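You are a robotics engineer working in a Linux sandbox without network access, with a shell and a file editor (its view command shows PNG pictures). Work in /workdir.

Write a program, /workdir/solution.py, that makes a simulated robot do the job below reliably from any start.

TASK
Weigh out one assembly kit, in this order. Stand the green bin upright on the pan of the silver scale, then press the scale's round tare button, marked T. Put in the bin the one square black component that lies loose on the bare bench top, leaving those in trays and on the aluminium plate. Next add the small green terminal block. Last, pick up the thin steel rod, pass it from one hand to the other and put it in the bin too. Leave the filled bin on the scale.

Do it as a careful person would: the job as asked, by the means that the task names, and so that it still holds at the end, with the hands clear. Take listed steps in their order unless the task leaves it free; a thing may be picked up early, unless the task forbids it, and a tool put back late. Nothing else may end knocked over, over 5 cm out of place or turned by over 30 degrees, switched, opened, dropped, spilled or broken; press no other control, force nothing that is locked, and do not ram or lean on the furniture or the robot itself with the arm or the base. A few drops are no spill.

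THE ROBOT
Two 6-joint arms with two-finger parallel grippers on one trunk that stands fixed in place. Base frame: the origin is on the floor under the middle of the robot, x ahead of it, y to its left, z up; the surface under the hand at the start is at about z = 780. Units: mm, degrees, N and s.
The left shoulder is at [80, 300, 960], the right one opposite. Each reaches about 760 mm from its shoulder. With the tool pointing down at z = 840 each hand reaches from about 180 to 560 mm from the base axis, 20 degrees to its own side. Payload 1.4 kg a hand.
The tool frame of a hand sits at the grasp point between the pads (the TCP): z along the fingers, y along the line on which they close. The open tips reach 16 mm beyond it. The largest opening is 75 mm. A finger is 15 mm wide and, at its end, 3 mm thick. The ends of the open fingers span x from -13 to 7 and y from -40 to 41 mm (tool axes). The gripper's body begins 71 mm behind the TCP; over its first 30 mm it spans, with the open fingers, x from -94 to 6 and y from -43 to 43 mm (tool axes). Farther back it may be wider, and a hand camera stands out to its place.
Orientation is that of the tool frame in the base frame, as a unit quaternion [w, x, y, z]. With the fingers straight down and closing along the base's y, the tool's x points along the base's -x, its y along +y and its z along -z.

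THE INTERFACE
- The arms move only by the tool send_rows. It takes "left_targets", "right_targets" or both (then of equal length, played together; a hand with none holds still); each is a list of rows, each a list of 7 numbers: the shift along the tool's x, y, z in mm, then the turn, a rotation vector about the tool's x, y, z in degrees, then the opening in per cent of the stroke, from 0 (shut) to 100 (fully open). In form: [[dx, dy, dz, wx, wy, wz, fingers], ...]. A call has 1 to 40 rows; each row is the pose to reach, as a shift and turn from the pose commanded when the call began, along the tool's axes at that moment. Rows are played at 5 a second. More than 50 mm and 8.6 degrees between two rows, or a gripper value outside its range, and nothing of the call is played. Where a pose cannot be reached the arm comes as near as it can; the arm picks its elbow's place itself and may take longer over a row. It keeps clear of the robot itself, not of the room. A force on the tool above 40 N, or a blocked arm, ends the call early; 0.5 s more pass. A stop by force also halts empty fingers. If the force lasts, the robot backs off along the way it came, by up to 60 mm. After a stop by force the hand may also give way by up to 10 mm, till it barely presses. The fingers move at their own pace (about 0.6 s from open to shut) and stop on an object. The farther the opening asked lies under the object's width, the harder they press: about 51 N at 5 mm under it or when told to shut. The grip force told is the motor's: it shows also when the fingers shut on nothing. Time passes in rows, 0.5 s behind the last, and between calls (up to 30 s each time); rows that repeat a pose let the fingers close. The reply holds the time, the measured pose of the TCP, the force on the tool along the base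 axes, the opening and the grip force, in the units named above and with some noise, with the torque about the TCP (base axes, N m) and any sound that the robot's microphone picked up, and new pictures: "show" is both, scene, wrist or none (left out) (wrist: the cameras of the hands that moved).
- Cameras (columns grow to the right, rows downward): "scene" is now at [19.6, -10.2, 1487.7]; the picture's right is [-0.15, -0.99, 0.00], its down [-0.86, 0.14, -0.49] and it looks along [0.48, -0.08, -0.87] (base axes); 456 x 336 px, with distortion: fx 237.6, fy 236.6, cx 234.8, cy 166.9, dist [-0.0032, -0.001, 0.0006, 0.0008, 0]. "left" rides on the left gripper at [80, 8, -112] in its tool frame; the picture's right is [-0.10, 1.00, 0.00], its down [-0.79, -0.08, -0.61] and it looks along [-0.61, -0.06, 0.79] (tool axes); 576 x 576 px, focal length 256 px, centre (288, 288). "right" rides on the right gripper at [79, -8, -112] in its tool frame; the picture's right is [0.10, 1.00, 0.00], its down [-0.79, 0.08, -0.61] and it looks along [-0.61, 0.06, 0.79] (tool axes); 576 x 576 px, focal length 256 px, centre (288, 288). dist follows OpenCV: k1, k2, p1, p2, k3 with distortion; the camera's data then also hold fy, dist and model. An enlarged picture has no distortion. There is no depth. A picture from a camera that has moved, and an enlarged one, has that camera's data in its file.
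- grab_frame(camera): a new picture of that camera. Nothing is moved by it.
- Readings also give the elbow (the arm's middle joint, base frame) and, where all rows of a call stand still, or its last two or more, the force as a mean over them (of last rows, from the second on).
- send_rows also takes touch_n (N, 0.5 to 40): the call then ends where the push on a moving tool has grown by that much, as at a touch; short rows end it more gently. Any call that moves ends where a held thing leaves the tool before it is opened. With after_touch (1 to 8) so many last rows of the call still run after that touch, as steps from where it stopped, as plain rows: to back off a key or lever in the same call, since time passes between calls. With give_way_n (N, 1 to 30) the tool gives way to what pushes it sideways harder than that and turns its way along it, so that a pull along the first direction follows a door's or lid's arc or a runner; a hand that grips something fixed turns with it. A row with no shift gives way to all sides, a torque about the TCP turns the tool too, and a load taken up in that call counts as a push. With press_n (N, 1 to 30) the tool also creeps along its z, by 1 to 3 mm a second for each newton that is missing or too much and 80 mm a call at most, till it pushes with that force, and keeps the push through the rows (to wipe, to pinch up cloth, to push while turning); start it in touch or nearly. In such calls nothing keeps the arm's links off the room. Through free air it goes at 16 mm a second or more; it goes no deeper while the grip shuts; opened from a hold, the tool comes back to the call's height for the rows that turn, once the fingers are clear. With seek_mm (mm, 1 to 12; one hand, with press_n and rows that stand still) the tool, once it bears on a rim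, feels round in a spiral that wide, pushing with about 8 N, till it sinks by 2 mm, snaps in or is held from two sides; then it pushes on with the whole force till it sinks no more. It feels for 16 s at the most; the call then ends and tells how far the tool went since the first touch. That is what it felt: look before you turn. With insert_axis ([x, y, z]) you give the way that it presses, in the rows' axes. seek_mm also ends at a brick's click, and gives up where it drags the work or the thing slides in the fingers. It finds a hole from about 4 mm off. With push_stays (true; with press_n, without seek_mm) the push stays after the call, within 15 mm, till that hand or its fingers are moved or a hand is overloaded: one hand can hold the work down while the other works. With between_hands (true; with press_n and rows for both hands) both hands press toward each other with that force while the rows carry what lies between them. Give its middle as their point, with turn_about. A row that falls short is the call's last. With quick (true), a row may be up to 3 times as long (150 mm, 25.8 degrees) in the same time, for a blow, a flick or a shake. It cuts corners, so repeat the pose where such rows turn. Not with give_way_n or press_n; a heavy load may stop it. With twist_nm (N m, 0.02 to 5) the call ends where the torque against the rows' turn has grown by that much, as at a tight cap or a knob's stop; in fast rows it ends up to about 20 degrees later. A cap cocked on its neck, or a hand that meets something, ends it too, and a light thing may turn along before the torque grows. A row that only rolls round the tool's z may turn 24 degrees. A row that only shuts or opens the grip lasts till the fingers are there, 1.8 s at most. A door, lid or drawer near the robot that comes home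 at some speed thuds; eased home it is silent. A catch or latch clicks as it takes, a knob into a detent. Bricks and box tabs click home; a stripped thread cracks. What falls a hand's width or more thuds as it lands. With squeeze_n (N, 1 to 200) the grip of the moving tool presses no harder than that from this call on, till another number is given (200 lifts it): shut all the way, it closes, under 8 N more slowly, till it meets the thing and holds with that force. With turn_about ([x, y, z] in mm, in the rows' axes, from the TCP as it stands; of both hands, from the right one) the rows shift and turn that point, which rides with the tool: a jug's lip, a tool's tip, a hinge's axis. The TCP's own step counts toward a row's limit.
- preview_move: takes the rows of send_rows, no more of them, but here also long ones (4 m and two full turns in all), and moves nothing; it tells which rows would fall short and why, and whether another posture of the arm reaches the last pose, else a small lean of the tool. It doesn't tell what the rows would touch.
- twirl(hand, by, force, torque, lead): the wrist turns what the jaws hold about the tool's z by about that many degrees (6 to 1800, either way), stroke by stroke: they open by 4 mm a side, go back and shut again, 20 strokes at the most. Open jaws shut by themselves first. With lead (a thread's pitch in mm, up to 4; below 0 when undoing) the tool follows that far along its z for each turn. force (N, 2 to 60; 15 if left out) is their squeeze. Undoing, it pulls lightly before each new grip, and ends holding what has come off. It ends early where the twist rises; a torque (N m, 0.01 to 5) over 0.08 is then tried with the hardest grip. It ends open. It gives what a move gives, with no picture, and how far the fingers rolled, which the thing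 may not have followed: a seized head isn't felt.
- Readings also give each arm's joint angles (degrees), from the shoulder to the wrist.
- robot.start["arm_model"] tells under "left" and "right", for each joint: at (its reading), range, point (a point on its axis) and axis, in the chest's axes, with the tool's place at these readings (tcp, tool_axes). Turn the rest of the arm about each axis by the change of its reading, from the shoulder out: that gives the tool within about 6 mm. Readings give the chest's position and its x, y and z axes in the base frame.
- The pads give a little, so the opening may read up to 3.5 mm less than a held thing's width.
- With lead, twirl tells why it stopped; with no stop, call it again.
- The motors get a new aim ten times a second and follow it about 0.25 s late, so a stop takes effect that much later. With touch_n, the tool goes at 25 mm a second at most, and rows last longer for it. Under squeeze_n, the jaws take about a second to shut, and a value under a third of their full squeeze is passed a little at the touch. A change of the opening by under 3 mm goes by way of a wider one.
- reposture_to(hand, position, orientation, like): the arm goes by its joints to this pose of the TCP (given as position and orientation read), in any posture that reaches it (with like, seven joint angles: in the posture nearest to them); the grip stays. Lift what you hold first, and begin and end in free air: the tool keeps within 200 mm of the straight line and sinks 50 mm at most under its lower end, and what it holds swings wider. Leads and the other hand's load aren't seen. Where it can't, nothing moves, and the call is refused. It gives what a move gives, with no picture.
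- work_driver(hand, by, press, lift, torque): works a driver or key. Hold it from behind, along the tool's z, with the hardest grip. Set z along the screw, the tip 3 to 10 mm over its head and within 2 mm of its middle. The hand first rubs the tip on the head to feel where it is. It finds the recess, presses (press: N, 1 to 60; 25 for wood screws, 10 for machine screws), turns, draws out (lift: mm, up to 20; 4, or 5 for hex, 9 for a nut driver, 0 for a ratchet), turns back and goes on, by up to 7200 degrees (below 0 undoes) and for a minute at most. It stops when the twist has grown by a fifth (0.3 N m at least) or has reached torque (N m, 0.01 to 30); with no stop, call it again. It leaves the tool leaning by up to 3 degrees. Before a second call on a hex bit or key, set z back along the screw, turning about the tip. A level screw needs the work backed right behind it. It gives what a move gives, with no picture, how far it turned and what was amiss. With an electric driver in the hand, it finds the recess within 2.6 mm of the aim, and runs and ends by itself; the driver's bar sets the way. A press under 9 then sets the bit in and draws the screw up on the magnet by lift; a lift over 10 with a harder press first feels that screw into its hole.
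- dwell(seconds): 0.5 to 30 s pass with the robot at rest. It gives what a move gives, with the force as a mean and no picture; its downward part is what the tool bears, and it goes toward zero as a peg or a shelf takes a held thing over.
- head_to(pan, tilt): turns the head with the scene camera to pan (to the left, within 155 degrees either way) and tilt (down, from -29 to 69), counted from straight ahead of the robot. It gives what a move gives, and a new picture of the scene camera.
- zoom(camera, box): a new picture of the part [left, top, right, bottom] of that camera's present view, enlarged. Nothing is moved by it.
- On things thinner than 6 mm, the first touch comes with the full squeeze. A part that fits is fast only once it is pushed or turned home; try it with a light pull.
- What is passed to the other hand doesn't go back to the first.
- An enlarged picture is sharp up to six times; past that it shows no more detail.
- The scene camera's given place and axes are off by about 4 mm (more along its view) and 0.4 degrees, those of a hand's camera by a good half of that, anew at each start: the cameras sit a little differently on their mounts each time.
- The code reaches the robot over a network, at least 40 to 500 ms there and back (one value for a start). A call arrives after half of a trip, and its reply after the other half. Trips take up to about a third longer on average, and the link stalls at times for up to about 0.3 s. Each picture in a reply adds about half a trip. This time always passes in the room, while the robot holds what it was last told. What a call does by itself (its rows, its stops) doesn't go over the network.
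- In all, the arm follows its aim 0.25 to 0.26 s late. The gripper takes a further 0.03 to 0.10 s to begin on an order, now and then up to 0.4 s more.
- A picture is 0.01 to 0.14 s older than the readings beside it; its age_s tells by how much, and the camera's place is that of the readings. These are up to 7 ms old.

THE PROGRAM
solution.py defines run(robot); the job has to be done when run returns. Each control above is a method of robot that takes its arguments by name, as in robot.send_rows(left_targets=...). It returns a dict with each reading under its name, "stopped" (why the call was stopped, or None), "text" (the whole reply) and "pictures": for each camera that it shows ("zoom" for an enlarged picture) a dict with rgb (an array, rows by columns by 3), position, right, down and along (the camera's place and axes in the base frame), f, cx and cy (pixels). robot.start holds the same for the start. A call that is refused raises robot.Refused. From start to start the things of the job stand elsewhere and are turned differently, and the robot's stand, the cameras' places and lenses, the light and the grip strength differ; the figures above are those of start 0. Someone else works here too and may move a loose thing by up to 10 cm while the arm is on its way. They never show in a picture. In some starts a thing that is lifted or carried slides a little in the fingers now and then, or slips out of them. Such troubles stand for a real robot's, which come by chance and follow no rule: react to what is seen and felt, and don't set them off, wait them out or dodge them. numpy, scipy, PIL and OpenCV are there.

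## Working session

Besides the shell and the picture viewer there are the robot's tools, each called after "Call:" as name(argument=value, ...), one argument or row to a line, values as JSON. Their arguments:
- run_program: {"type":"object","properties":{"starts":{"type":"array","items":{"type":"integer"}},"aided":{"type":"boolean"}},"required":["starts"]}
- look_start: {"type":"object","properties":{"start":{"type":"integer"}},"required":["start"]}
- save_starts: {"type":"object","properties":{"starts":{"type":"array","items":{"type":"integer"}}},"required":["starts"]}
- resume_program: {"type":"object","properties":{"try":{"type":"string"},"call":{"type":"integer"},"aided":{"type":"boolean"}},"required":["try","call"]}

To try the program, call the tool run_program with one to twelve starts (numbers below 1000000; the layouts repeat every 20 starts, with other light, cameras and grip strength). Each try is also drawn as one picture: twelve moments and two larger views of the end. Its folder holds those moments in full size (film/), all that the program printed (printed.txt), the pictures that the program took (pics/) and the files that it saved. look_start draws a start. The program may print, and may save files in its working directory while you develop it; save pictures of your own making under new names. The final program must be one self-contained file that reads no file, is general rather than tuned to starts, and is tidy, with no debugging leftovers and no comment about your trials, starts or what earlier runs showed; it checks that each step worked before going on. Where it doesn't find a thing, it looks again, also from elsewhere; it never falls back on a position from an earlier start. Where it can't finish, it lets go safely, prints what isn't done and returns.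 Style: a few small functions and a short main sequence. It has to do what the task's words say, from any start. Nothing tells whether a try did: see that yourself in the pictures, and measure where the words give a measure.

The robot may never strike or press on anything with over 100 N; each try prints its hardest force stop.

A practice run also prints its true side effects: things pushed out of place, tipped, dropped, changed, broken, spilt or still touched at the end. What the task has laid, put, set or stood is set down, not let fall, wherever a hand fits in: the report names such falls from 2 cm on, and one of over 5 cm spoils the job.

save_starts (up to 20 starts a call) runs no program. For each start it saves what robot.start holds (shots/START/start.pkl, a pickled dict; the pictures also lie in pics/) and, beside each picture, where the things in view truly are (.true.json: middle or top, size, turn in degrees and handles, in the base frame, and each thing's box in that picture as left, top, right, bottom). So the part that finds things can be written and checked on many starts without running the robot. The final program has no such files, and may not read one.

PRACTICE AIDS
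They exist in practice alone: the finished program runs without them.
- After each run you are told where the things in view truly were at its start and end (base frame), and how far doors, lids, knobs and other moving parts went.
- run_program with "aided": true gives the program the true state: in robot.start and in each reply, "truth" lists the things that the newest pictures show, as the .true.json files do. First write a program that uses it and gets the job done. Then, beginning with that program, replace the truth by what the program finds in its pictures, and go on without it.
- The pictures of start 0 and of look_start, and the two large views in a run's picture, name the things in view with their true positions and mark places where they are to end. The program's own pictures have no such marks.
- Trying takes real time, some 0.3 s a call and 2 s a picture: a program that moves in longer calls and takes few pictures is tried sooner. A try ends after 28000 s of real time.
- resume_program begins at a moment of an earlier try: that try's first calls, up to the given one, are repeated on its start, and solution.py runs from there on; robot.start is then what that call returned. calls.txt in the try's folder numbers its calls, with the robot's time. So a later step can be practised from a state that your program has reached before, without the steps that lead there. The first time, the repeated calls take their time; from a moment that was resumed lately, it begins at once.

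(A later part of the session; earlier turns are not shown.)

```bash
cd /workdir && ls . dev src && cat src/5_task.py
```

```text
.:
dev
pics
runs
shots
solution.py
src
start0

dev:
aided.py
b.py
b2.py
build.sh
cal.py
dbg.py
end.py
ev.py
ev1.py
ev2.py
fault.py
feat.py
head.py
ik.py
kin.py
lag.py
lay.py
lg.sh
m.png
meas.py
miss.sh
mont.py
motion.py
plan.py
plate.py
pnp.py
r.py
scenes0.png
scenes1.png
sh.py
sub.py
t1.py
t10.py
t11.py
t2.py
t3.py
t4.py
t5.py
t6.py
t7.py
t8.py
t9.py
tags.py
v.py

src:
1_base.py
2_vision.py
3_arm.py
4_plan.py
5_task.py
# ---------------------------------------------------------------- the steps

def steer(arm, pose, grip, clear, sight):
    """Hover `clear` of the grip on something, until `sight` shows it where the hand expects it; gives its pose."""
    first = pose
    for allowed in (4, 5, 8, 10):
        expected, pose = pose, sight(arm.look(), pose)
        if not pose or np.linalg.norm(pose.at - first.at) > 55 or abs(wrap(pose.yaw - first.yaw)) > 20:
            raise Missed(f"the {arm.name} hand does not see its target where it was")
        pose = Pose(pose.at, turn("z", pose.yaw))
        arm.nudge((pose @ grip).shifted(clear))
        if np.linalg.norm(pose.at - expected.at) < allowed:
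            return pose
    raise Missed(f"the {arm.name} hand does not come to rest over its target")


def stand_bin(cell, allowed=20):
    """Carry the bin to the pan by its wall, unless it stands there already."""
    goal, start = cell.find(SCALE) @ ON_PAN, cell.find(BIN)
    if not cell.readings:
        cell.read_scale()
        cell.vacant = start
    if np.linalg.norm(start.at - goal.at) < allowed and abs(wrap(start.yaw - goal.yaw, 180)) < 10:
        return True
    goal = Pose(goal.at, turn("z", start.yaw + wrap(goal.yaw - start.yaw, 180)))
    arm, grip = plan_bin_grip(cell, start, goal)
    arm.travel((start @ grip).shifted(58 * UP), 50)
    cell.robot.tag = "bin"  #DBG
    pose = steer(arm, start, grip, 52 * UP, locate_rim)
    pose = pose.shifted((start.at[2] - pose.at[2]) * UP)
    arm.lower(pose @ grip)
    arm.grip(BIN, 2)
    goal = Pose(goal.at + pose.at - start.at, turn("z", pose.yaw - start.yaw) @ goal.axes) @ grip
    arm.rise(goal.at[2] + 26)
    arm.settle(goal.shifted(24 * UP))
    arm.lower(goal, beyond=12)
    arm.release(30)
    return False


def tare(cell):
    """Press the button with shut fingers. With the bin still in place, the display must read zero again."""
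    if not stand_bin(cell):
        return False
    button = cell.seen[SCALE] @ BUTTON
    arm = cell.arms_by(button.at)[0]
    presses = [Pose((0, 0, 0), attitude(-yaw * arm.side, pitch, roll * arm.side))
               for pitch, roll, yaw in product((0, 10), (15, 8, 25), (90, 70, 110, 130))]
    press = min(presses, key=lambda pose: awkwardness(arm, button @ pose, hand(0), cell.obstacles(BIN)))
    aside = button.axes @ press.axes @ (-14, 0, -26)  # the fingers must not hide the button
    arm.travel((button @ press).shifted(1.5 * aside), 0)
    cell.robot.tag = "button"  #DBG
    button = steer(arm, button, press, aside, locate_button)
    arm.lower(button @ press, beyond=14)
    arm.park()
    return stand_bin(cell) and not figures_differ(cell.readings[0], cell.read_scale(), cell.seen[SCALE])


def pick(cell, arm, thing, grip):
    """Take a small thing from where it was last seen. Touching the bench tells its true height, and
    with that the picture tells whether the thing lies between the fingers."""
    def sight(picture, near):
        return locate(picture, thing, near)

    cell.robot.tag = "pick " + thing.name  #DBG
    arm.travel((cell.seen[thing] @ grip).shifted(42 * UP), thing.width + MARGIN)
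    pose = steer(arm, cell.seen[thing], grip, 34 * UP, sight)
    for allowed in (4, 6, 8):
        arm.lower(pose @ grip, beyond=20)
        bench = arm.pose.place(finger(0, 1))[:, 2].min()
        pose = sight(arm.look(), pose.shifted((bench + thing.half[2] - pose.at[2]) * UP)) or pose
        off = np.linalg.norm((pose.place(grip.at) - arm.pose.at)[:2])
        LOG("   OFF", off)  #DBG
        if off < allowed:
            arm.grip(thing, thing.width)
            cell.taken.add(thing)
            return
        if off > 25:
            break
        arm.rise(bench + 22)
    raise Missed(f"the {thing.name} is not between the fingers")


def put(cell, arm, spot):
    """Set what the hand holds down in the bin."""
    cell.robot.tag = "put " + arm.held.name  #DBG
    LOG("   SPOT", spot)  #DBG
    arm.travel((cell.seen[BIN] @ spot.pose).shifted(96 * UP))
    pose = steer(arm, cell.seen[BIN], spot.pose, 82 * UP, locate_rim)
    arm.lower(pose @ spot.pose, beyond=0 if spot.lift else 14)
    cell.spots[arm.held] = spot
    arm.release(8)


def hand_over(cell, giver, taker, grip, spot):
    """Pass the rod low over the bench, both hands leaning apart. The taker grips it in the middle,
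    pitched as it will be in the bin."""
    def sight(view, near):
        r = locate_raised_rod(cell.zoom(view, near.place((-ROD.half[0], 0, 0)), 3)); LOG("   LOC raised", r and (r.at, r.yaw, "d", r.at - near.at)); return r  #DBG
        return locate_raised_rod(cell.zoom(view, near.place((-ROD.half[0], 0, 0)), 3))

    def cost(rod):
        return (sum(awkwardness(arm, rod @ pose, hand(STROKE), boxes) for arm, pose in ((giver, give), (taker, take)))
                + np.linalg.norm(rod.at - cell.seen[ROD].at) / 10)

    cell.robot.tag = "pass"  #DBG
    give = Pose(0 * UP, turn("x", -50 * giver.side) @ turn("z", 180 - grip.yaw)) @ grip
    lean = turn("x", -35 * taker.side)
    take = Pose(lean @ (0, 0, -9), lean @ attitude(0, spot.pitch))
    boxes = [SHELF, (cell.seen[SCALE], SCALE.half + (20, 30, 20)), (cell.seen[BIN], BIN.half + 15)]
    rod = min((Pose(np.array([x, y, BENCH + 40])) for x, y in product(range(280, 421, 20), range(-300, 301, 20))), key=cost)
    giver.rise(BENCH + 45)
    giver.settle(rod @ give, step=15)
    taker.travel((rod @ take).shifted(90 * lean[:, 2]), 52)
    taker.settle((rod @ take).shifted(52 * lean[:, 2]))
    rod = steer(taker, rod, take, 28 * lean[:, 2], sight)
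    for back in (10, 0, 0):
        taker.nudge((rod @ take).shifted(back * lean[:, 2]))
    giver.look()  #DBG
    taker.grip(ROD, 6)
    giver.release(25)
    cell.passed_to, taker.put_back = taker, cell.vacant @ Pose(-BIN.half[2] * UP, attitude(0, spot.pitch))
    giver.move(giver.aim @ Pose((0, 0, -60)), step=12)
    giver.park()


def add_part(cell, thing):
    """The part is taken at about the pitch that the hand needs in the bin, so that it is set down level."""
    arm = cell.arms_by(cell.find(thing).at)[0]
    spot = plan_spot(cell, arm, thing)
    pick(cell, arm, thing, plan_grip(cell, arm, thing, wanted=min(spot.pitch - 7, 24)))
    put(cell, arm, spot)


def add_rod(cell):
    """Once the rod has been passed, the same hand takes it up again wherever that can reach it."""
    giver, taker = cell.arms_by(cell.find(ROD).at)
    taker = cell.passed_to or taker
    spot = plan_spot(cell, taker, ROD)
    grip = plan_grip(cell, taker, ROD, pitches=[spot.pitch])
    if taker is giver or cell.passed_to and not taker.strain(cell.seen[ROD] @ grip):
        pick(cell, taker, ROD, grip)
    else:
        grip = plan_grip(cell, giver, ROD, off_middle=42)
        pick(cell, giver, ROD, grip)
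        hand_over(cell, giver, taker, grip, spot)
    put(cell, taker, spot)


def add(cell, thing):
    """Add the thing to the bin on the scale, unless the display shows its weight already."""
    if not stand_bin(cell):
        return False
    pictures = cell.readings[-1], cell.read_scale()
    if thing in cell.taken and figures_differ(*pictures, cell.seen[SCALE]):
        LOG("   beside?", landed_beside(*pictures, cell.seen[SCALE], cell.seen[BIN]))  #DBG
        if thing not in cell.spots and landed_beside(*pictures, cell.seen[SCALE], cell.seen[BIN]):
            raise Unfinished(f"the {thing.name} fell on the scale outside the bin")
        return True
    if thing is ROD:
        add_rod(cell)
    else:
        add_part(cell, thing)
    return False


def clear_hands(cell):
    """Set down what a hand still holds, and park."""
    for arm in sorted(cell.arms, key=lambda arm: bool(arm.held)):
        if arm.held:
            with suppress(Missed):
                arm.travel(arm.put_back.shifted(30 * UP))
                arm.lower(arm.put_back, beyond=45)
            arm.release()
        arm.park()


def insist(step, cell, *args):
    """Repeat a step until it finds its work done."""
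    for _ in range(8):
        LOG("STEP", step.__name__, *[getattr(a, "name", None) or a.__name__ for a in args])  #DBG
        try:
            if step(cell, *args):
                return
        except (Missed, cell.robot.Refused) as why:
            LOG("MISSED", why)  #DBG
            print(f"Trying again: {why}.")
        finally:
            clear_hands(cell)
    raise Unfinished("no attempt was seen to work")


def run(robot):
    cell = Cell(robot)
    steps = [("stand the bin on the scale", stand_bin, 11),
             ("tare the scale", tare),
             ("add the black component", add, COMPONENT),
             ("add the terminal block", add, BLOCK),
             ("pass the rod over and add it", add, ROD)]
    for number, (_, step, *args) in enumerate(steps):
        try:
            insist(step, cell, *args)
        except Unfinished as why:
            print(f"Stopped, as {why}. Not done: {'; '.join(step[0] for step in steps[number:])}.")
            return
    print("The kit is weighed out.")
```

```bash
cd /workdir && cat src/1_base.py src/2_vision.py
```

```text
"""Weigh out one assembly kit: bin on the scale, tare, then component, terminal block and rod.

Lengths are in mm and angles in degrees, in the base frame. The head camera finds things. The arms
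are soft and misread their own pose, so each approach is corrected with that hand's camera.
"""
from contextlib import suppress
from itertools import product
from typing import NamedTuple

import cv2
import numpy as np
from scipy.optimize import least_squares
from scipy.spatial import ConvexHull
from scipy.spatial.transform import Rotation

UP = np.array([0.0, 0.0, 1.0])
BENCH = 780.0   # height of the bench top
CRUISE = 900.0  # fingertips at this height pass over everything on the bench
TIP = 16.0      # the fingertips lie this far beyond the TCP
STROKE = 75.0   # widest opening
MARGIN = 28.0   # the fingers open by this much more than the width of a part
REACH = 503.0   # shoulder to wrist; a straighter arm sways
DIAGONAL = -30  # heading of the bin's diagonal


class Missed(Exception):
    """An attempt failed, but can be made again."""


class Unfinished(Exception):
    """A step cannot be done."""


# ---------------------------------------------------------------- geometry

def turn(axis, degrees):
    return Rotation.from_euler(axis, degrees, degrees=True).as_matrix()


def attitude(yaw=0.0, pitch=0.0, roll=0.0):
    """Tool axes: fingers down, swung ahead by pitch and to the left by roll, then turned by yaw."""
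    return turn("ZXY", [yaw, roll, 180 - pitch])


def rotvec(matrix):
    return Rotation.from_matrix(matrix).as_rotvec(degrees=True)


def heading(vector):
    return np.degrees(np.arctan2(vector[1], vector[0]))


def wrap(degrees, period=360):
    return (degrees + period / 2) % period - period / 2


class Pose(NamedTuple):
    at: np.ndarray
    axes: np.ndarray = np.eye(3)

    @property
    def yaw(self):
        return heading(self.axes[:, 0])

    @property
    def lean(self):
        """The angle by which the fingers stand off straight down."""
        return np.degrees(np.arctan2(np.hypot(*self.axes[:2, 2]), -self.axes[2, 2]))

    def place(self, local):
        return np.asarray(local) @ self.axes.T + self.at

    def local(self, points):
        return (np.asarray(points) - self.at) @ self.axes

    def shifted(self, shift):
        return Pose(self.at + shift, self.axes)

    def __matmul__(self, local):
        return Pose(self.place(local.at), self.axes @ local.axes)


def slab(length, width, radius, *heights):
    """Points round a rectangle with rounded corners, at each of the heights."""
    arc = np.radians([0, 22.5, 45, 67.5, 90])
    corner = np.c_[length / 2 - radius * (1 - np.cos(arc)), width / 2 - radius * (1 - np.sin(arc))]
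    return np.array([[sx * x, sy * y, z] for x, y in corner for sx, sy, z in product((1, -1), (1, -1), heights)])


class Thing:
    """A convex thing, as points about its middle with the long side along x. The face always shows
    the thing's colour; the walls below it may mirror their surroundings instead."""

    def __init__(self, name, colour, face, *foot):
        self.name, self.colour, self.face = name, colour, face
        self.shape = np.concatenate([face, *foot])
        self.half = np.abs(self.shape).max(axis=0)
        self.symmetry = 90 if self.half[0] == self.half[1] else 180
        self.width = 2 * self.half[0 if 2 * self.half[0] + MARGIN < STROKE else 1]  # the most that fingers close on


RIM = Thing("rim", "green", slab(156, 106, 11, 30, 27))
BIN = Thing("green bin", "green", RIM.shape, slab(146, 96, 7, -30))
SCALE = Thing("scale", "grey", slab(220, 170, 18, 9), slab(220, 170, 18, -9))
COMPONENT = Thing("black component", "black", slab(25, 25, 2, 3), slab(25, 25, 2, -3))
BLOCK = Thing("terminal block", "green", np.r_[slab(32, 7, 1, 7), slab(32, 10, 1, -7)], slab(32, 11.5, 1, 3, -7))
ROD = Thing("steel rod", "grey", slab(6, 6, 3, 72.5, -72.5)[:, ::-1])

# On the scale: the middle of a bin that stands on the pan, the display and the tare button.
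ON_PAN, DISPLAY, BUTTON = Pose((20, 0, 39)), Pose((-86, 0, 9)), Pose((-86, -55, 12))
# Boxes, as pose and half sizes: the walls of the bin, and the plate that carries the robot's shoulders.
WALLS = [(Pose((75.5 * side, 0, 0)), (2.5, 53, 30)) for side in (1, -1)]
WALLS += [(Pose((0, 50.5 * side, 0)), (78, 2.5, 30)) for side in (1, -1)]
SHELF = Pose((37, 0, 860)), (115, 408, 75)


def finger(opening, side):
    """Points along the edges of one finger, in tool axes from the fingertips."""
    back = np.arange(0.0, 88.0, 4.0)
    wide = np.interp(back, [0, 51, 61, 71], [7, 57, 72, 95])
    thick = np.interp(back, [0, 21, 48, 71], [3, 6, 15, 25])
    return np.concatenate([np.c_[x + 0 * back, side * (opening / 2 + y + 0 * back), -back]
                           for x, y in product((7, -wide), (0, thick))])


def hand(opening):
    """Points on both fingers, the gripper's body and its camera."""
    body = product((-94, -44, 6), (-56, 56), (-87, -130))
    camera = product((69, 91), (-20, 20), (-117, -139))
    return np.concatenate([finger(opening, 1), finger(opening, -1), [*body, *camera]])


# ---------------------------------------------------------------- pictures

class Picture:
    """One picture with its camera. Warmth tells the brown bench from all else; `grey` is the warmth
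    that this camera gives to a grey surface."""

    def __init__(self, name, data, grey=0.0):
        self.name, self.grey, self.rgb = name, grey, data["rgb"]
        self.f, self.centre = data["f"], np.array([data["cx"], data["cy"]]) - 0.5
        self.camera = Pose(np.array(data["position"]), np.array([data["right"], data["down"], data["along"]]).T)
        red, self.light, blue = cv2.split(cv2.GaussianBlur(np.log(np.float32(self.rgb) + 4), (0, 0), 1.0))
        self.warmth = red - blue - grey
        self.green = self.light - (red + blue) / 2 > 0.25
        self.hidden = np.pad(np.zeros(np.subtract(blue.shape, 2), bool), 1, constant_values=True)

    def project(self, points):
        seen = self.camera.local(points)
        return self.f * seen[..., :2] / np.maximum(seen[..., 2:], 5) + self.centre

    def on_plane(self, pixels, height):
        rays = np.c_[(pixels - self.centre) / self.f, np.ones(len(pixels))] @ self.camera.axes.T
        return self.camera.at + rays * (height - self.camera.at[2]) / np.minimum(rays[:, 2:], -0.05)

    def cover(self, pixels):
        """Mask of the convex hull of the pixels."""
        hull = cv2.convexHull(np.int32(np.round(pixels)))
        return cv2.fillConvexPoly(np.zeros(self.hidden.shape, np.uint8), hull, 1) > 0

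    def from_above(self, image, pose, ahead, across):
        """The part of an image round a pose, upright as seen from above, at 3 pixels to the mm."""
        x, y = np.mgrid[3 * ahead:-3 * ahead:-1, 3 * across:-3 * across:-1] / 3
        pixels = np.float32(self.project(pose.place(np.dstack([x, y, 0 * x]))))
        return cv2.remap(np.float32(image), pixels, None, cv2.INTER_LINEAR, borderMode=cv2.BORDER_REPLICATE)


def grow(mask, pixels):
    return cv2.distanceTransform(np.uint8(~mask), cv2.DIST_L2, 5) <= pixels


def patches(picture, thing, near):
    """Outlines of the patches that stand out from the bench, and the mask of all that could hide the
    thing. For small things that includes whatever is broad, such as trays and plates with their contents."""
    mask, hidden = picture.green | (picture.warmth < 0.18), picture.hidden
    if thing is BIN:
        mask = ~grow(~grow(picture.green, 10), 10)
    elif thing is SCALE:
        hidden = hidden | grow(picture.green, 4)
    else:
        distance = max(picture.camera.local(near.place(thing.shape))[:, 2].min(), 50)
        broad = 1.3 * np.hypot(*thing.half[1:]) * picture.f / distance + 2
        hidden = hidden | grow(~grow(~mask, broad), broad + 2)
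    outlines, _ = cv2.findContours(np.uint8(mask & ~hidden), cv2.RETR_EXTERNAL, cv2.CHAIN_APPROX_NONE)
    return [outline[:, 0] for outline in outlines if cv2.contourArea(outline) > 60], hidden


def has_colour(picture, patch, colour):
    darker = np.median(picture.light[grow(patch, 12) & ~patch]) - np.percentile(picture.light[patch], 25)
    return (picture.green[patch].mean() > 0.25) == (colour == "green") and (colour != "black" or darker > 0.25)


def fit(picture, thing, edge, start, doubt):
    """Fit the thing's outline to the edge pixels; gives the misfit and the pose. Doubt tells how far
    height and tilt may be off."""
    def posed(change):
        return Pose(start.at + change[:3], turn("zyx", change[3:6]) @ start.axes)

    def outside(points):
        sides = ConvexHull(picture.project(points)).equations
        return (edge @ sides[:, :2].T + sides[:, 2]).max(axis=1) + 0.5

    def misfit(change, softness):
        pose, blur = posed(change), change[6]
        off = np.clip(0, outside(pose.place(thing.shape)) + blur, outside(pose.place(thing.face)) + blur)
        off = np.sign(off) * softness * np.sqrt(np.log1p((off / softness) ** 2) * 100 / len(edge))
        return np.r_[1.5 * off / softness, change / (50, 50, doubt, 30, doubt, doubt, 0.3 if thing in (BIN, RIM) else 1)]

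    rough = least_squares(misfit, np.zeros(7), args=(10,), max_nfev=30, ftol=1e-4)
    fine = least_squares(misfit, rough.x, args=(1.5,), max_nfev=30, ftol=1e-4)
    return fine.cost, posed(fine.x)


def locate(picture, thing, near, least=0.7, within=60):
    """The pose of the thing, at the height of the pose `near` and `within` of it; None if no patch has
    its shape with an overlap of `least`."""
    def shown(points, pose):
        return picture.cover(picture.project(pose.place(points))) & ~hidden

    outlines, hidden = patches(picture, thing, near)
    doubtful, found = grow(hidden, 2), None
    for outline in outlines:
        patch = picture.cover(outline) & ~hidden
        outer = grow(~picture.cover(outline), 4) & ~doubtful
        edge = outline[outer[outline[:, 1], outline[:, 0]]]
        middle, sides, yaw = cv2.minAreaRect(np.float32(picture.on_plane(outline, near.at[2])[:, :2]))
        yaw = near.yaw + wrap(yaw + 90 * (sides[1] > sides[0]) - near.yaw, thing.symmetry)
        starts = [start for start in (near, Pose(np.array([*middle, near.at[2]]), turn("z", yaw)))
                  if 0.4 < shown(thing.shape, start).sum() / patch.sum() < 2.5 and shown(thing.shape, start)[patch].any()]
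        if not starts or len(edge) < 0.3 * len(outline) or not has_colour(picture, patch, thing.colour):
            continue
        fits = [fit(picture, thing, edge[::1 + len(edge) // 200], start, 0.1) for start in starts]
        pose = min(fits, key=lambda result: result[0])[1]
        whole = ConvexHull(picture.project(pose.place(thing.face))).volume
        overlap = shown(thing.shape, pose)[patch].sum() / max((shown(thing.face, pose) | patch).sum(), whole / 2)
        if overlap > least and np.linalg.norm(pose.at - near.at) < within:
            least, found = overlap, pose
            picture.dbg = overlap, edge, min(f[0] for f in fits)  #DBG
    LOG("   LOC", thing.name, picture.name, found and (found.at, round(found.yaw, 1), np.degrees(found.axes[:2, 2]), "d", found.at - near.at, "m%.2f c%.0f" % (picture.dbg[0], picture.dbg[2])))  #DBG
    return found


def locate_rim(picture, near):
    """The pose of the bin from close by, or None. The pan mirrors its green, so the rim is fitted to
    the line where the green falls off most steeply. Any tilt is taken to be the camera's own."""
    def trace(pose):
        height = pose.at[2]
        for spread in (0.3, 0.15, 0.07):
            points = spokes[:, None] * np.linspace(1 - spread, 1 + spread, 60)[:, None] + BIN.half[2] * UP
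            pixels = np.float32(picture.project(pose.place(points)))
            fall = -np.gradient(cv2.blur(cv2.remap(vivid, pixels, None, cv2.INTER_LINEAR), (3, 1)), axis=1)
            in_view = cv2.remap(np.uint8(~picture.hidden), pixels[:, 20:40], None, cv2.INTER_NEAREST).all(axis=1)
            if in_view.mean() < 0.4:
                return np.inf, pose
            start = Pose(np.array([*pose.at[:2], height]), turn("z", pose.yaw))
            misfit, pose = fit(picture, RIM, pixels[in_view, fall[in_view].argmax(axis=1)], start, 4)
        edges[misfit] = pixels[in_view, fall[in_view].argmax(axis=1)]  #DBG
        return misfit, pose

    edges = {}  #DBG
    vivid = cv2.GaussianBlur(np.float32(picture.rgb @ (-0.5, 1.12, -0.5)), (0, 0), 1.0)
    spokes = turn("z", np.arange(0, 360, 2)[:, None])[:, :, 0]
    spokes /= np.abs(spokes / BIN.half).max(axis=1, keepdims=True)
    starts = [near.shifted(picture.camera.axes @ (aside, 0.8 * ahead, 0.6 * ahead))  # the ways that a wrist gives
              for aside, ahead in product((-15, 0, 15), (-27, -9, 9, 27))]
    misfit, pose = min(map(trace, starts), key=lambda result: result[0])
    LOG("   LOC rim", pose.at, round(pose.yaw, 1), np.degrees(pose.axes[:2, 2]), "d", pose.at - near.at, np.int32(sorted(edges)))  #DBG
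    picture.fitted, picture.dbg = pose, (np.int32(sorted(edges)), edges.get(misfit), misfit)  #DBG
    return Pose(pose.place(BIN.half[2] * UP) - BIN.half[2] * UP, turn("z", pose.yaw)) if misfit < 90 else None


def locate_raised_rod(picture):
    """The pose of a level rod in the air, or None. It has to run from its free end out of the foot of
    the picture, before the bare bench; its width in each row tells how far away it is."""
    bench = np.log(np.float32(cv2.medianBlur(picture.rgb, 151)) + 4)
    unlike = np.hypot(picture.light - bench[..., 1], picture.warmth + picture.grey - bench[..., 0] + bench[..., 2])
    _, labels, sizes, _ = cv2.connectedComponentsWithStats(np.uint8(grow(~grow(unlike < 0.17, 4), 4)))
    patch = labels == np.argmax([0, *sizes[1:, cv2.CC_STAT_HEIGHT]])
    rows = np.flatnonzero(patch.any(axis=1))
    left, right = patch[rows].argmax(axis=1), patch.shape[1] - patch[rows, ::-1].argmax(axis=1)
    pixels = np.c_[(left + right - 1) / 2, rows]
    rays = np.c_[pixels - picture.centre, np.full(len(rows), picture.f)]
    heights = picture.camera.place(rays * 2 * ROD.half[1] / (right - left)[:, None])[:, 2]
    line = picture.on_plane(pixels, np.median(heights))
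    sure = line[np.abs(heights - np.median(heights)) < 8]
    if len(sure) < max(len(rows) / 2, 100) or len(rows) == len(patch):
        return None
    rod = Pose(sure.mean(axis=0), turn("z", heading([1, np.polyfit(sure[:, 0], sure[:, 1], 1)[0]])))
    picture.dbg = patch, heights, len(sure), len(rows)  #DBG
    return rod @ Pose((rod.local(line[0])[0] + ROD.half[0] + 1.5, 0, 0))


def locate_button(picture, near):
    """The pose of the dark disc with the white T, or None."""
    mark = cv2.circle(np.ones((66, 66), np.float32), (33, 33), 27, 0, -1)
    mark[17:23, 16:41] = mark[17:45, 25:32] = 4
    images = picture.from_above(picture.light, near, 60, 60), cv2.GaussianBlur(mark, (0, 0), 2)
    match = cv2.matchTemplate(*[image - cv2.GaussianBlur(image, (0, 0), 8) for image in images], cv2.TM_CCOEFF_NORMED)
    ahead, across = 60 - (np.array(np.unravel_index(match.argmax(), match.shape)) + 33) / 3
    LOG("   LOC button", ahead, across, float(match.max()))  #DBG
    return near @ Pose((ahead, across, 0)) if match.max() > 0.62 else None


def figures_differ(before, after, scale):
    """Whether two pictures of the scale show different figures on its display."""
    old, new = (cv2.morphologyEx(picture.from_above(picture.light, scale @ DISPLAY, 14, 30),
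                                 cv2.MORPH_BLACKHAT, np.ones((15, 15))) for picture in (before, after))
    LOG("   DISPLAY", float(cv2.matchTemplate(old, new[10:-22, 15:100], cv2.TM_CCOEFF_NORMED).max()))  #DBG
    return cv2.matchTemplate(old, new[10:-22, 15:100], cv2.TM_CCOEFF_NORMED).max() < 0.9


def landed_beside(before, after, scale, bin_pose):
    """Whether two pictures of the scale differ anywhere but on the display and in the bin."""
    outlines = bin_pose.place(BIN.shape), (scale @ DISPLAY).place(slab(24, 60, 1, 0))
    elsewhere = ~grow(np.any([after.cover(after.project(outline)) for outline in outlines], axis=0), 5)
    old, new = (picture.from_above(picture.light, scale, 130, 90) for picture in (before, after))
    change = cv2.blur(np.abs(new - old) * after.from_above(elsewhere, scale, 130, 90), (15, 15))
    LOG("   BESIDE", float(change.max()))  #DBG
    return change.max() > 0.35
```

```bash
cd /workdir && cat src/3_arm.py src/4_plan.py dev/fault.py dev/dbg.py dev/build.sh
```

```text
# ---------------------------------------------------------------- the robot

class Arm:
    """One arm, steered by the pose of its fingertips. Rows count from the commanded pose, `aim`."""

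    def __init__(self, robot, name, side):
        self.robot, self.name, self.side = robot, name, side
        self.shoulder = np.array([60.0, 300.0 * side, 960.0])
        self.grey = np.median(Picture(name, robot.start["pictures"][name]).warmth[500:560, 240:340])  # its own wrist
        self.opening, self.held, self.put_back = STROKE, None, None
        self.read(robot.start)
        self.aim = self.pose

    def read(self, reply):
        axes = Rotation.from_quat(np.roll(reply[self.name + "_orientation"], -1)).as_matrix()
        self.pose = Pose(reply[self.name + "_position"] + TIP * axes[:, 2], axes)
        self.gap = reply[self.name + "_finger_gap"]

    def posture(self, pose):
        """For a pose of the hand: how far out the wrist is, the stretch of the arm and the roll of the wrist."""
        wrist = pose.place((-44, 0, -166 - TIP)) - self.shoulder
        out = np.hypot(*wrist[:2])
        pitch = np.arctan2(pose.axes[:2, 2] @ wrist[:2] / out, -pose.axes[2, 2])
        stretch = np.hypot(out - 20 - 74 * np.sin(pitch), wrist[2] + 74 * np.cos(pitch))
        return out, stretch, abs(wrap(pose.yaw + 180 - heading(wrist)))

    def strain(self, pose):
        """How far a pose lies beyond the easy range of the arm."""
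        out, stretch, roll = self.posture(pose)
        return max(150 - out, 0) + max(stretch + 6 - REACH, 0) + max(roll - 100, 0)

    def within_reach(self, pose):
        """The pose, drawn toward the shoulder by what it lies too far out."""
        inward = turn("z", heading(self.shoulder - pose.at))[:, 0]
        return pose.shifted(max(self.posture(pose)[1] - REACH, 0) * inward)

    def move(self, goal, opening=None, step=30.0, hold=0):
        """Go straight to the goal, by `step` a row."""
        self.opening = self.opening if opening is None else min(opening, STROKE)
        shift, spin = self.aim.local(goal.at), rotvec(self.aim.axes.T @ goal.axes)
        count = int(np.clip(np.ceil(max(np.linalg.norm(shift) / step, np.linalg.norm(spin) / 6)), 1, 40 - hold))
        rows = []
        for part in np.r_[1:count + 1, [count] * hold] / count:
            swing = TIP * (UP - Rotation.from_rotvec(part * spin, degrees=True).apply(UP))
            rows.append([*(part * shift + swing), *(part * spin), 100 * self.opening / STROKE])
        reply = self.robot.send_rows(**{self.name + "_targets": np.round(rows, 3).tolist()})
        self.read(reply)
        LOG(self.name[0], reply["time_s"], "aim", goal.at, "err", self.pose.at - goal.at, rotvec(self.pose.axes @ goal.axes.T), "F", np.array(reply[self.name + "_force"]), "gap", self.gap, reply["text"].split("head pan")[1].split("\n")[1:] or "", reply["stopped"] or "")  #DBG
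        short = np.linalg.norm(self.pose.at - goal.at) > 35 or np.linalg.norm(rotvec(self.pose.axes.T @ goal.axes)) > 6
        if short: LOG("   SHORT")  #DBG
        self.aim = self.pose if short or reply["stopped"] else goal
        if self.held and self.gap < 1:
            lost, self.held = self.held, None
            raise Missed(f"the {lost.name} slipped out of the fingers")

    def nudge(self, goal):
        """Add to the command what the measured pose still lacks."""
        goal = self.within_reach(goal)
        self.move(Pose(self.aim.at + goal.at - self.pose.at, goal.axes @ self.pose.axes.T @ self.aim.axes), step=10)

    def settle(self, goal, opening=None, step=20.0):
        goal = self.within_reach(goal)
        self.move(goal, opening, step)
        for _ in range(2):
            if np.linalg.norm(goal.at - self.pose.at) > 2:
                self.nudge(goal)

    def rise(self, height):
        if self.pose.at[2] < height - 8:
            self.settle(self.pose.shifted((height - self.pose.at[2]) * UP), step=15)

    def travel(self, goal, opening=None):
        """Go up, across and down to the goal."""
        self.rise(CRUISE)
        self.move(self.within_reach(goal.shifted(max(CRUISE - goal.at[2], 0) * UP)), opening)
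        self.settle(goal)

    def lower(self, goal, beyond=0.0):
        """Go down to the goal, or up to `beyond` past it, in ever shorter steps until something bears the
        hand: it then stalls, and trails its command by more than friction would make it."""
        stalls = 0
        for _ in range(35):
            height, lag = self.pose.at[2] - goal.at[2], self.pose.at[2] - self.aim.at[2]
            if height + beyond < 1.5 or stalls == 7 or stalls >= 2 and lag > (11 if height < 12 else 17):
                break
            drop = 4 if stalls else min(height + beyond, np.clip(height / 2 - 2, 4, 16))
            if stalls:
                self.move(self.aim.shifted(-drop * UP))
            else:
                self.nudge(goal.shifted((height - drop) * UP))
            stalls = stalls + 1 if self.pose.at[2] - goal.at[2] > height - 0.4 * drop else 0
        LOG("   LOWERED", stalls, self.pose.at - goal.at, lag)  #DBG
        if stalls >= 2:
            self.move(self.aim.shifted(np.clip(lag - 7, 4, 4 * stalls) * UP))
        if self.pose.at[2] - goal.at[2] > 22:
            raise Missed(f"something is in the way of the {self.name} hand")

    def grip(self, thing, width):
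        self.move(self.aim, 0, hold=2)
        if not 1 < self.gap < width + 8:
            self.release()
            raise Missed(f"the fingers did not close on the {thing.name}")
        self.held, self.put_back = thing, self.pose

    def release(self, room=9):
        self.held = None
        self.move(self.aim, self.gap + room, hold=2)

    def park(self):
        rest = Pose(np.array([270.0, 430.0 * self.side, 980.0]), attitude(0, 10))
        if np.linalg.norm(self.aim.at - rest.at) > 1:
            self.rise(CRUISE)
            self.move(rest)

    def look(self):
        """A picture from the hand's camera, with the fingers masked."""
        picture = Picture(self.name, self.robot.grab_frame(camera=self.name)["pictures"][self.name], self.grey)
        for side in (1, -1):
            picture.hidden |= grow(picture.cover(picture.project(self.pose.place(finger(self.gap, side)))), 6)
        return picture


class Cell:
    """The robot at its bench, with the poses at which things were last seen."""

    def __init__(self, robot):
        self.robot, self.seen = robot, {}
        self.readings = []     # pictures of the scale, the first with its pan empty
        self.vacant = None     # where the bin stood on the bench
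        self.taken = set()     # the things that have been picked up
        self.spots = {}        # where in the bin each of them was set down
        self.passed_to = None  # the arm that took over the rod
        self.arms = Arm(robot, "left", 1), Arm(robot, "right", -1)
        self.park()
        view = Picture("scene", robot.head_to(pan=0, tilt=58)["pictures"]["scene"])
        column, row = np.int32(view.project((100, 0, 900)))
        view.grey = np.median(view.warmth[row - 10:row + 10, column - 30:column + 30])  # the robot's own plate
        self.view = view

    def park(self):
        for arm in self.arms:
            arm.park()

    def arms_by(self, point):
        """The arm on that side of the scale on which the point lies, then the other."""
        return self.arms if point[1] > self.seen[SCALE].at[1] else self.arms[::-1]

    def zoom(self, view, point, factor):
        """A new, enlarged picture of the part of a view round the point."""
        size = np.array(view.rgb.shape[1::-1])
        half = size / factor / 2
        middle = np.clip(view.project(point), half, size - half)
        reply = self.robot.zoom(camera=view.name, box=np.round([*(middle - half), *(middle + half)]).tolist())
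        return Picture(view.name, reply["pictures"]["zoom"], view.grey)

    def resting(self, thing, pose):
        """The pose, at the height at which the thing would rest there on the bench or the scale."""
        on_scale = thing is not SCALE and (np.abs(self.seen[SCALE].local(pose.at)) < SCALE.half)[:2].all()
        return pose.shifted((BENCH + thing.half[2] + 2 * SCALE.half[2] * on_scale - pose.at[2]) * UP)

    def lookouts(self, thing):
        """Views, each with a point to look at and an enlargement: from the head first, then from the hands."""
        if thing in self.seen:
            yield self.view, self.seen[thing].at, 3
        for x, y, factor in [*product([400], (-180, 180), [2.5]), *product((280, 500), (0, -280, 280), [3.5])]:
            yield self.view, np.array([x, y, BENCH]), factor
        for arm, x in product(self.arms, (280, 480)):
            arm.travel(Pose(np.array([x, 300.0 * arm.side, 960]), attitude(-80 * arm.side)))
            view = arm.look()
            for ahead, y in product((-80, 80), (280, 80)):
                yield view, np.array([x + ahead, y * arm.side, BENCH]), 2.5
            arm.park()

    def find(self, thing):
        self.robot.tag = "find " + thing.name  #DBG
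        for view, point, factor in self.lookouts(thing):
            level = Pose(np.array([*point[:2], BENCH + thing.half[2]]))
            rough = locate(self.zoom(view, point, factor), thing, level, least=0.6, within=np.inf)
            pose = rough and locate(self.zoom(view, rough.at, 4), thing, self.resting(thing, rough), least=0.75)
            if pose:
                self.seen[thing] = pose
                return pose
        raise Unfinished(f"the {thing.name} is nowhere to be seen")

    def read_scale(self):
        """A new picture of the scale, with its display."""
        self.robot.tag = "display"  #DBG
        self.readings.append(self.zoom(self.view, self.seen[SCALE].at + 20 * UP, 4.5))
        return self.readings[-1]

    def obstacles(self, *things):
        return [SHELF] + [(self.seen[thing], thing.half) for thing in things]


# ---------------------------------------------------------------- choosing poses for the hand

def awkwardness(arm, pose, points, boxes):
    """The cost of a hand pose: strain on the way down to it, and want of room between its points and the boxes."""
    def distance(box, half):
        beyond = np.abs(box.local(pose.place(points))) - half
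        return (np.linalg.norm(np.maximum(beyond, 0), axis=1) + np.minimum(beyond.max(axis=1), 0)).min()

    room = min(distance(*box) for box in boxes)
    return 4 * arm.strain(pose.shifted(70 * UP)) + 0.3 * max(15 - room, 0) ** 2


def plan_bin_grip(cell, start, goal):
    """The arm, and its pose on a long wall of the bin, that suit both ends of the carry."""
    def cost(choice):
        arm, grip = choice
        return abs(grip.lean - 20) + sum(awkwardness(arm, end, hand(50), [SHELF]) + np.linalg.norm(end.at - arm.shoulder) / 20
                                         for end in (start @ grip, goal @ grip))

    grips = [Pose((0, y, 0), attitude(yaw, pitch)) for y, yaw, pitch in product((49, -49), (0, 180), range(0, 45, 4))]
    return min(product(cell.arms, grips), key=cost)


def plan_grip(cell, arm, thing, wanted=0, pitches=range(-40, 40, 4), off_middle=0):
    """The hand's pose on a small thing, with the fingertips on the bench and a pitch near the one wanted."""
    choices = []
    for yaw, pitch in product((0, 90, 180, 270), pitches):
        grip = Pose(turn("z", yaw) @ (off_middle, 0, -thing.half[2]), attitude(yaw, pitch))
        pose = cell.seen[thing] @ grip
        if np.ptp(thing.shape @ grip.axes[:, 1]) < thing.width + 1:
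            cost = awkwardness(arm, pose, hand(thing.width + MARGIN), cell.obstacles(SCALE, BIN))
            choices.append((cost + abs(pitch - wanted) + abs(wrap(pose.yaw + 180)) / 10, grip))
    return min(choices, key=lambda choice: choice[0])[1]


class Spot(NamedTuple):
    """A place on or just over the floor of the bin, with the attitude of the hand there."""
    x: float
    y: float
    lift: float
    yaw: float
    pitch: float
    roll: float

    @property
    def pose(self):
        return Pose((self.x, self.y, 6 + self.lift - BIN.half[2]), attitude(self.yaw, self.pitch, self.roll))


def plan_spot(cell, arm, thing):
    """The rod fits only along a diagonal of the bin; the other parts go beside that, apart from each other."""
    def cost(spot):
        beside = min(abs(turn("z", DIAGONAL)[:2, 1] @ spot[:2]), 28)
        apart = min([np.hypot(spot.x - other.x, spot.y - other.y) for other in cell.spots.values()] + [36])
        return (awkwardness(arm, cell.seen[BIN] @ spot.pose, points, walls)
                + (spot.pitch + abs(spot.roll)) / 3 + 2 * spot.lift - beside - 2 * apart)

    points, walls = hand(thing.width + 7), [(cell.seen[BIN] @ wall, half) for wall, half in WALLS]
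    if thing is ROD:
        places = [0], [0], [0], [DIAGONAL * arm.side]
    else:
        places = range(-36, 37, 12), range(-16, 17, 8), (0, 7), -arm.side * np.array([0, 20, 40, 60])
    return min(map(Spot._make, product(*places, range(10, 46, 5), (0, -10, 10))), key=cost)


_F = set()
def _drop(arm):
    LOG("FAULT drop", arm.held.name); held, arm.held = arm.held, None
    arm.move(arm.aim, 70, hold=3); arm.held = held; arm.move(arm.aim.shifted(40 * UP * (held is BIN)), hold=1); arm.move(arm.aim, 0, hold=4)
def _once(k):
    if k in _F: _F.remove(k); return True
_rise, _steer, _look, _settle = Arm.rise, steer, Cell.lookouts, Arm.settle
def rise(arm, h):
    _rise(arm, h)
    for k in [k for k in _F if arm.held and h >= CRUISE and k.startswith("leave " + arm.held.name)]:
        _F.remove(k); x, y, w = eval(k.split("@")[1]); arm.put_back = Pose(np.array([x, y, arm.put_back.at[2]]), turn("z", w) @ arm.put_back.axes); raise Missed("FAULT")
    if arm.held is ROD and h >= CRUISE and _once("taker"): _drop(arm)
    if arm.held and h >= CRUISE and _once("rise " + arm.held.name): _drop(arm)
def settle(arm, goal, *a, **k):
    if arm.held is BIN and np.linalg.norm(goal.at - arm.pose.at) > 100 and _once("midway"):
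        arm.move(Pose(0.45 * arm.pose.at + 0.55 * goal.at, goal.axes)); _drop(arm)
    _settle(arm, goal, *a, **k)
def steer(arm, *a):
    if arm.held and _once("over " + arm.held.name): _drop(arm)
    if arm.held and _once("beside " + arm.held.name):
        arm.move(arm.aim.shifted((-20, 76 * arm.side, 0))); _drop(arm)
    if arm.held and _once("askew " + arm.held.name):
        arm.move(Pose(arm.aim.at + (0, 20, -10), turn("z", -25) @ arm.aim.axes)); _drop(arm)
    if arm.held and _once("miss " + arm.held.name): raise Missed("FAULT")
    return _steer(arm, *a)
def lookouts(cell, thing):
    blind = _once("blind " + thing.name)
    for l in _look(cell, thing):
        if not blind or l[0] is not cell.view: yield l
Arm.rise, Cell.lookouts, Arm.settle = rise, lookouts, settle
_run2 = run
def run(robot):
    pan = tuple(int(v) for v in [t for t in robot.start["truth"] if t["name"] == "parts scale pan"][0]["top"][:2])
    _F.update({(388, -100): ["blind terminal block", "blind steel rod", "leave black component@185,20,-20"],
               (438, -50): ["leave black component@200,110,-40", "blind steel rod", "blind terminal block"],
               (438, 0): ["beside black component"],
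               (488, 0): ["beside terminal block"],
               (538, 0): ["rise black component", "rise terminal block", "rise steel rod"]}.get(pan, []))
    print(sorted(_F)); _run2(robot)
import pickle
np.set_printoptions(precision=1, suppress=True, linewidth=250)
_LINES, _SHOTS, _TRUTH = [], [], {}
def LOG(*a): _LINES.append(" ".join(str(round(x, 2) if isinstance(x, float) else x) for x in a))
class Spy:
    def __init__(self, robot):
        self._r, self.start, self.Refused, self.tag, self.n, self.last = robot, robot.start, robot.Refused, "", 0, dict(robot.start)
        self._note(robot.start)
    def _note(self, r):
        for t in r.get("truth") or []:
            if t["name"] == "finished component" and t["centre"][1] < -280: continue
            old = _TRUTH.get(t["name"])
            if old and "centre" in t and "bristle" not in t["name"] and "raw" not in t["name"] and np.abs(np.subtract(t["centre"], old["centre"])).max() > 1.5:
                LOG("   TRUE", t["name"], t["centre"], t.get("yaw"), t.get("tilt"))
            _TRUTH[t["name"]] = t
    def __getattr__(self, name):
        def call(**kw):
            r = getattr(self._r, name)(**kw)
            self.n += 1
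            self._note(r)
            self.last.update({k: v for k, v in r.items() if k not in ("pictures", "truth", "text")})
            for c, p in r.get("pictures", {}).items():
                LOG("   PIC", len(_SHOTS), "call", self.n, self.tag, kw.get("camera", c))
                _SHOTS.append(dict(tag=self.tag, call=self.n, cam=kw.get("camera", c), kind=name, pic={**p, "rgb": cv2.imencode(".png", p["rgb"])[1]}, truth=dict(_TRUTH), last={k: v for k, v in self.last.items() if k not in ("pictures", "truth", "text", "arm_model")}))
            return r
        return call
_run = run
def run(robot):
    try: _run(Spy(robot))
    finally:
        open("log.txt", "w").write("\n".join(_LINES) + "\n")
        pickle.dump(_SHOTS, open("shots.pkl", "wb"))
#!/bin/bash
# build.sh [final]
cd /workdir
if [ "$1" = final ]; then cat src/*.py | grep -v '#DBG' > solution.py; else cat src/*.py dev/dbg.py > solution.py; fi
python3 -m py_compile solution.py && wc -l solution.py; rm -rf __pycache__
```

```bash
cd /workdir && sed -i 's/getattr(a, "name", None) or a.__name__/getattr(a, "name", a)/' src/5_task.py && dev/build.sh && cat dev/fault.py >> solution.py && cat dev/lg.sh dev/miss.sh
```

```text
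818 solution.py
#!/bin/bash
# condensed log: moves only when they carry a message
grep -v -E '^[lr] [0-9.]+ aim .* gap [0-9.-]+ *$' /workdir/runs/$1/log.txt | awk '/TRUE/{k=$2 $3; if(k==pk){last=$0; next} if(last)print last; last=""; pk=k; print; next} {if(last)print last; last=""; pk=""; print}' | sed -E 's/array\(//g; s/np.float64\(//g; s/[()\x27,]//g; s/  +/ /g; s/\[ /[/g; s/\[-?0\. -?0\.\] //' | awk '/^ PIC/{if(p)print p; p=" #"$2; next} {print p $0; p=""}' | cut -c1-${2:-200}
#!/bin/bash
# miss.sh run [before]
/workdir/dev/lg.sh $1 ${3:-150} | grep -v -E 'scale scene|DISPLAY' | grep -B${2:-7} MISSED
```

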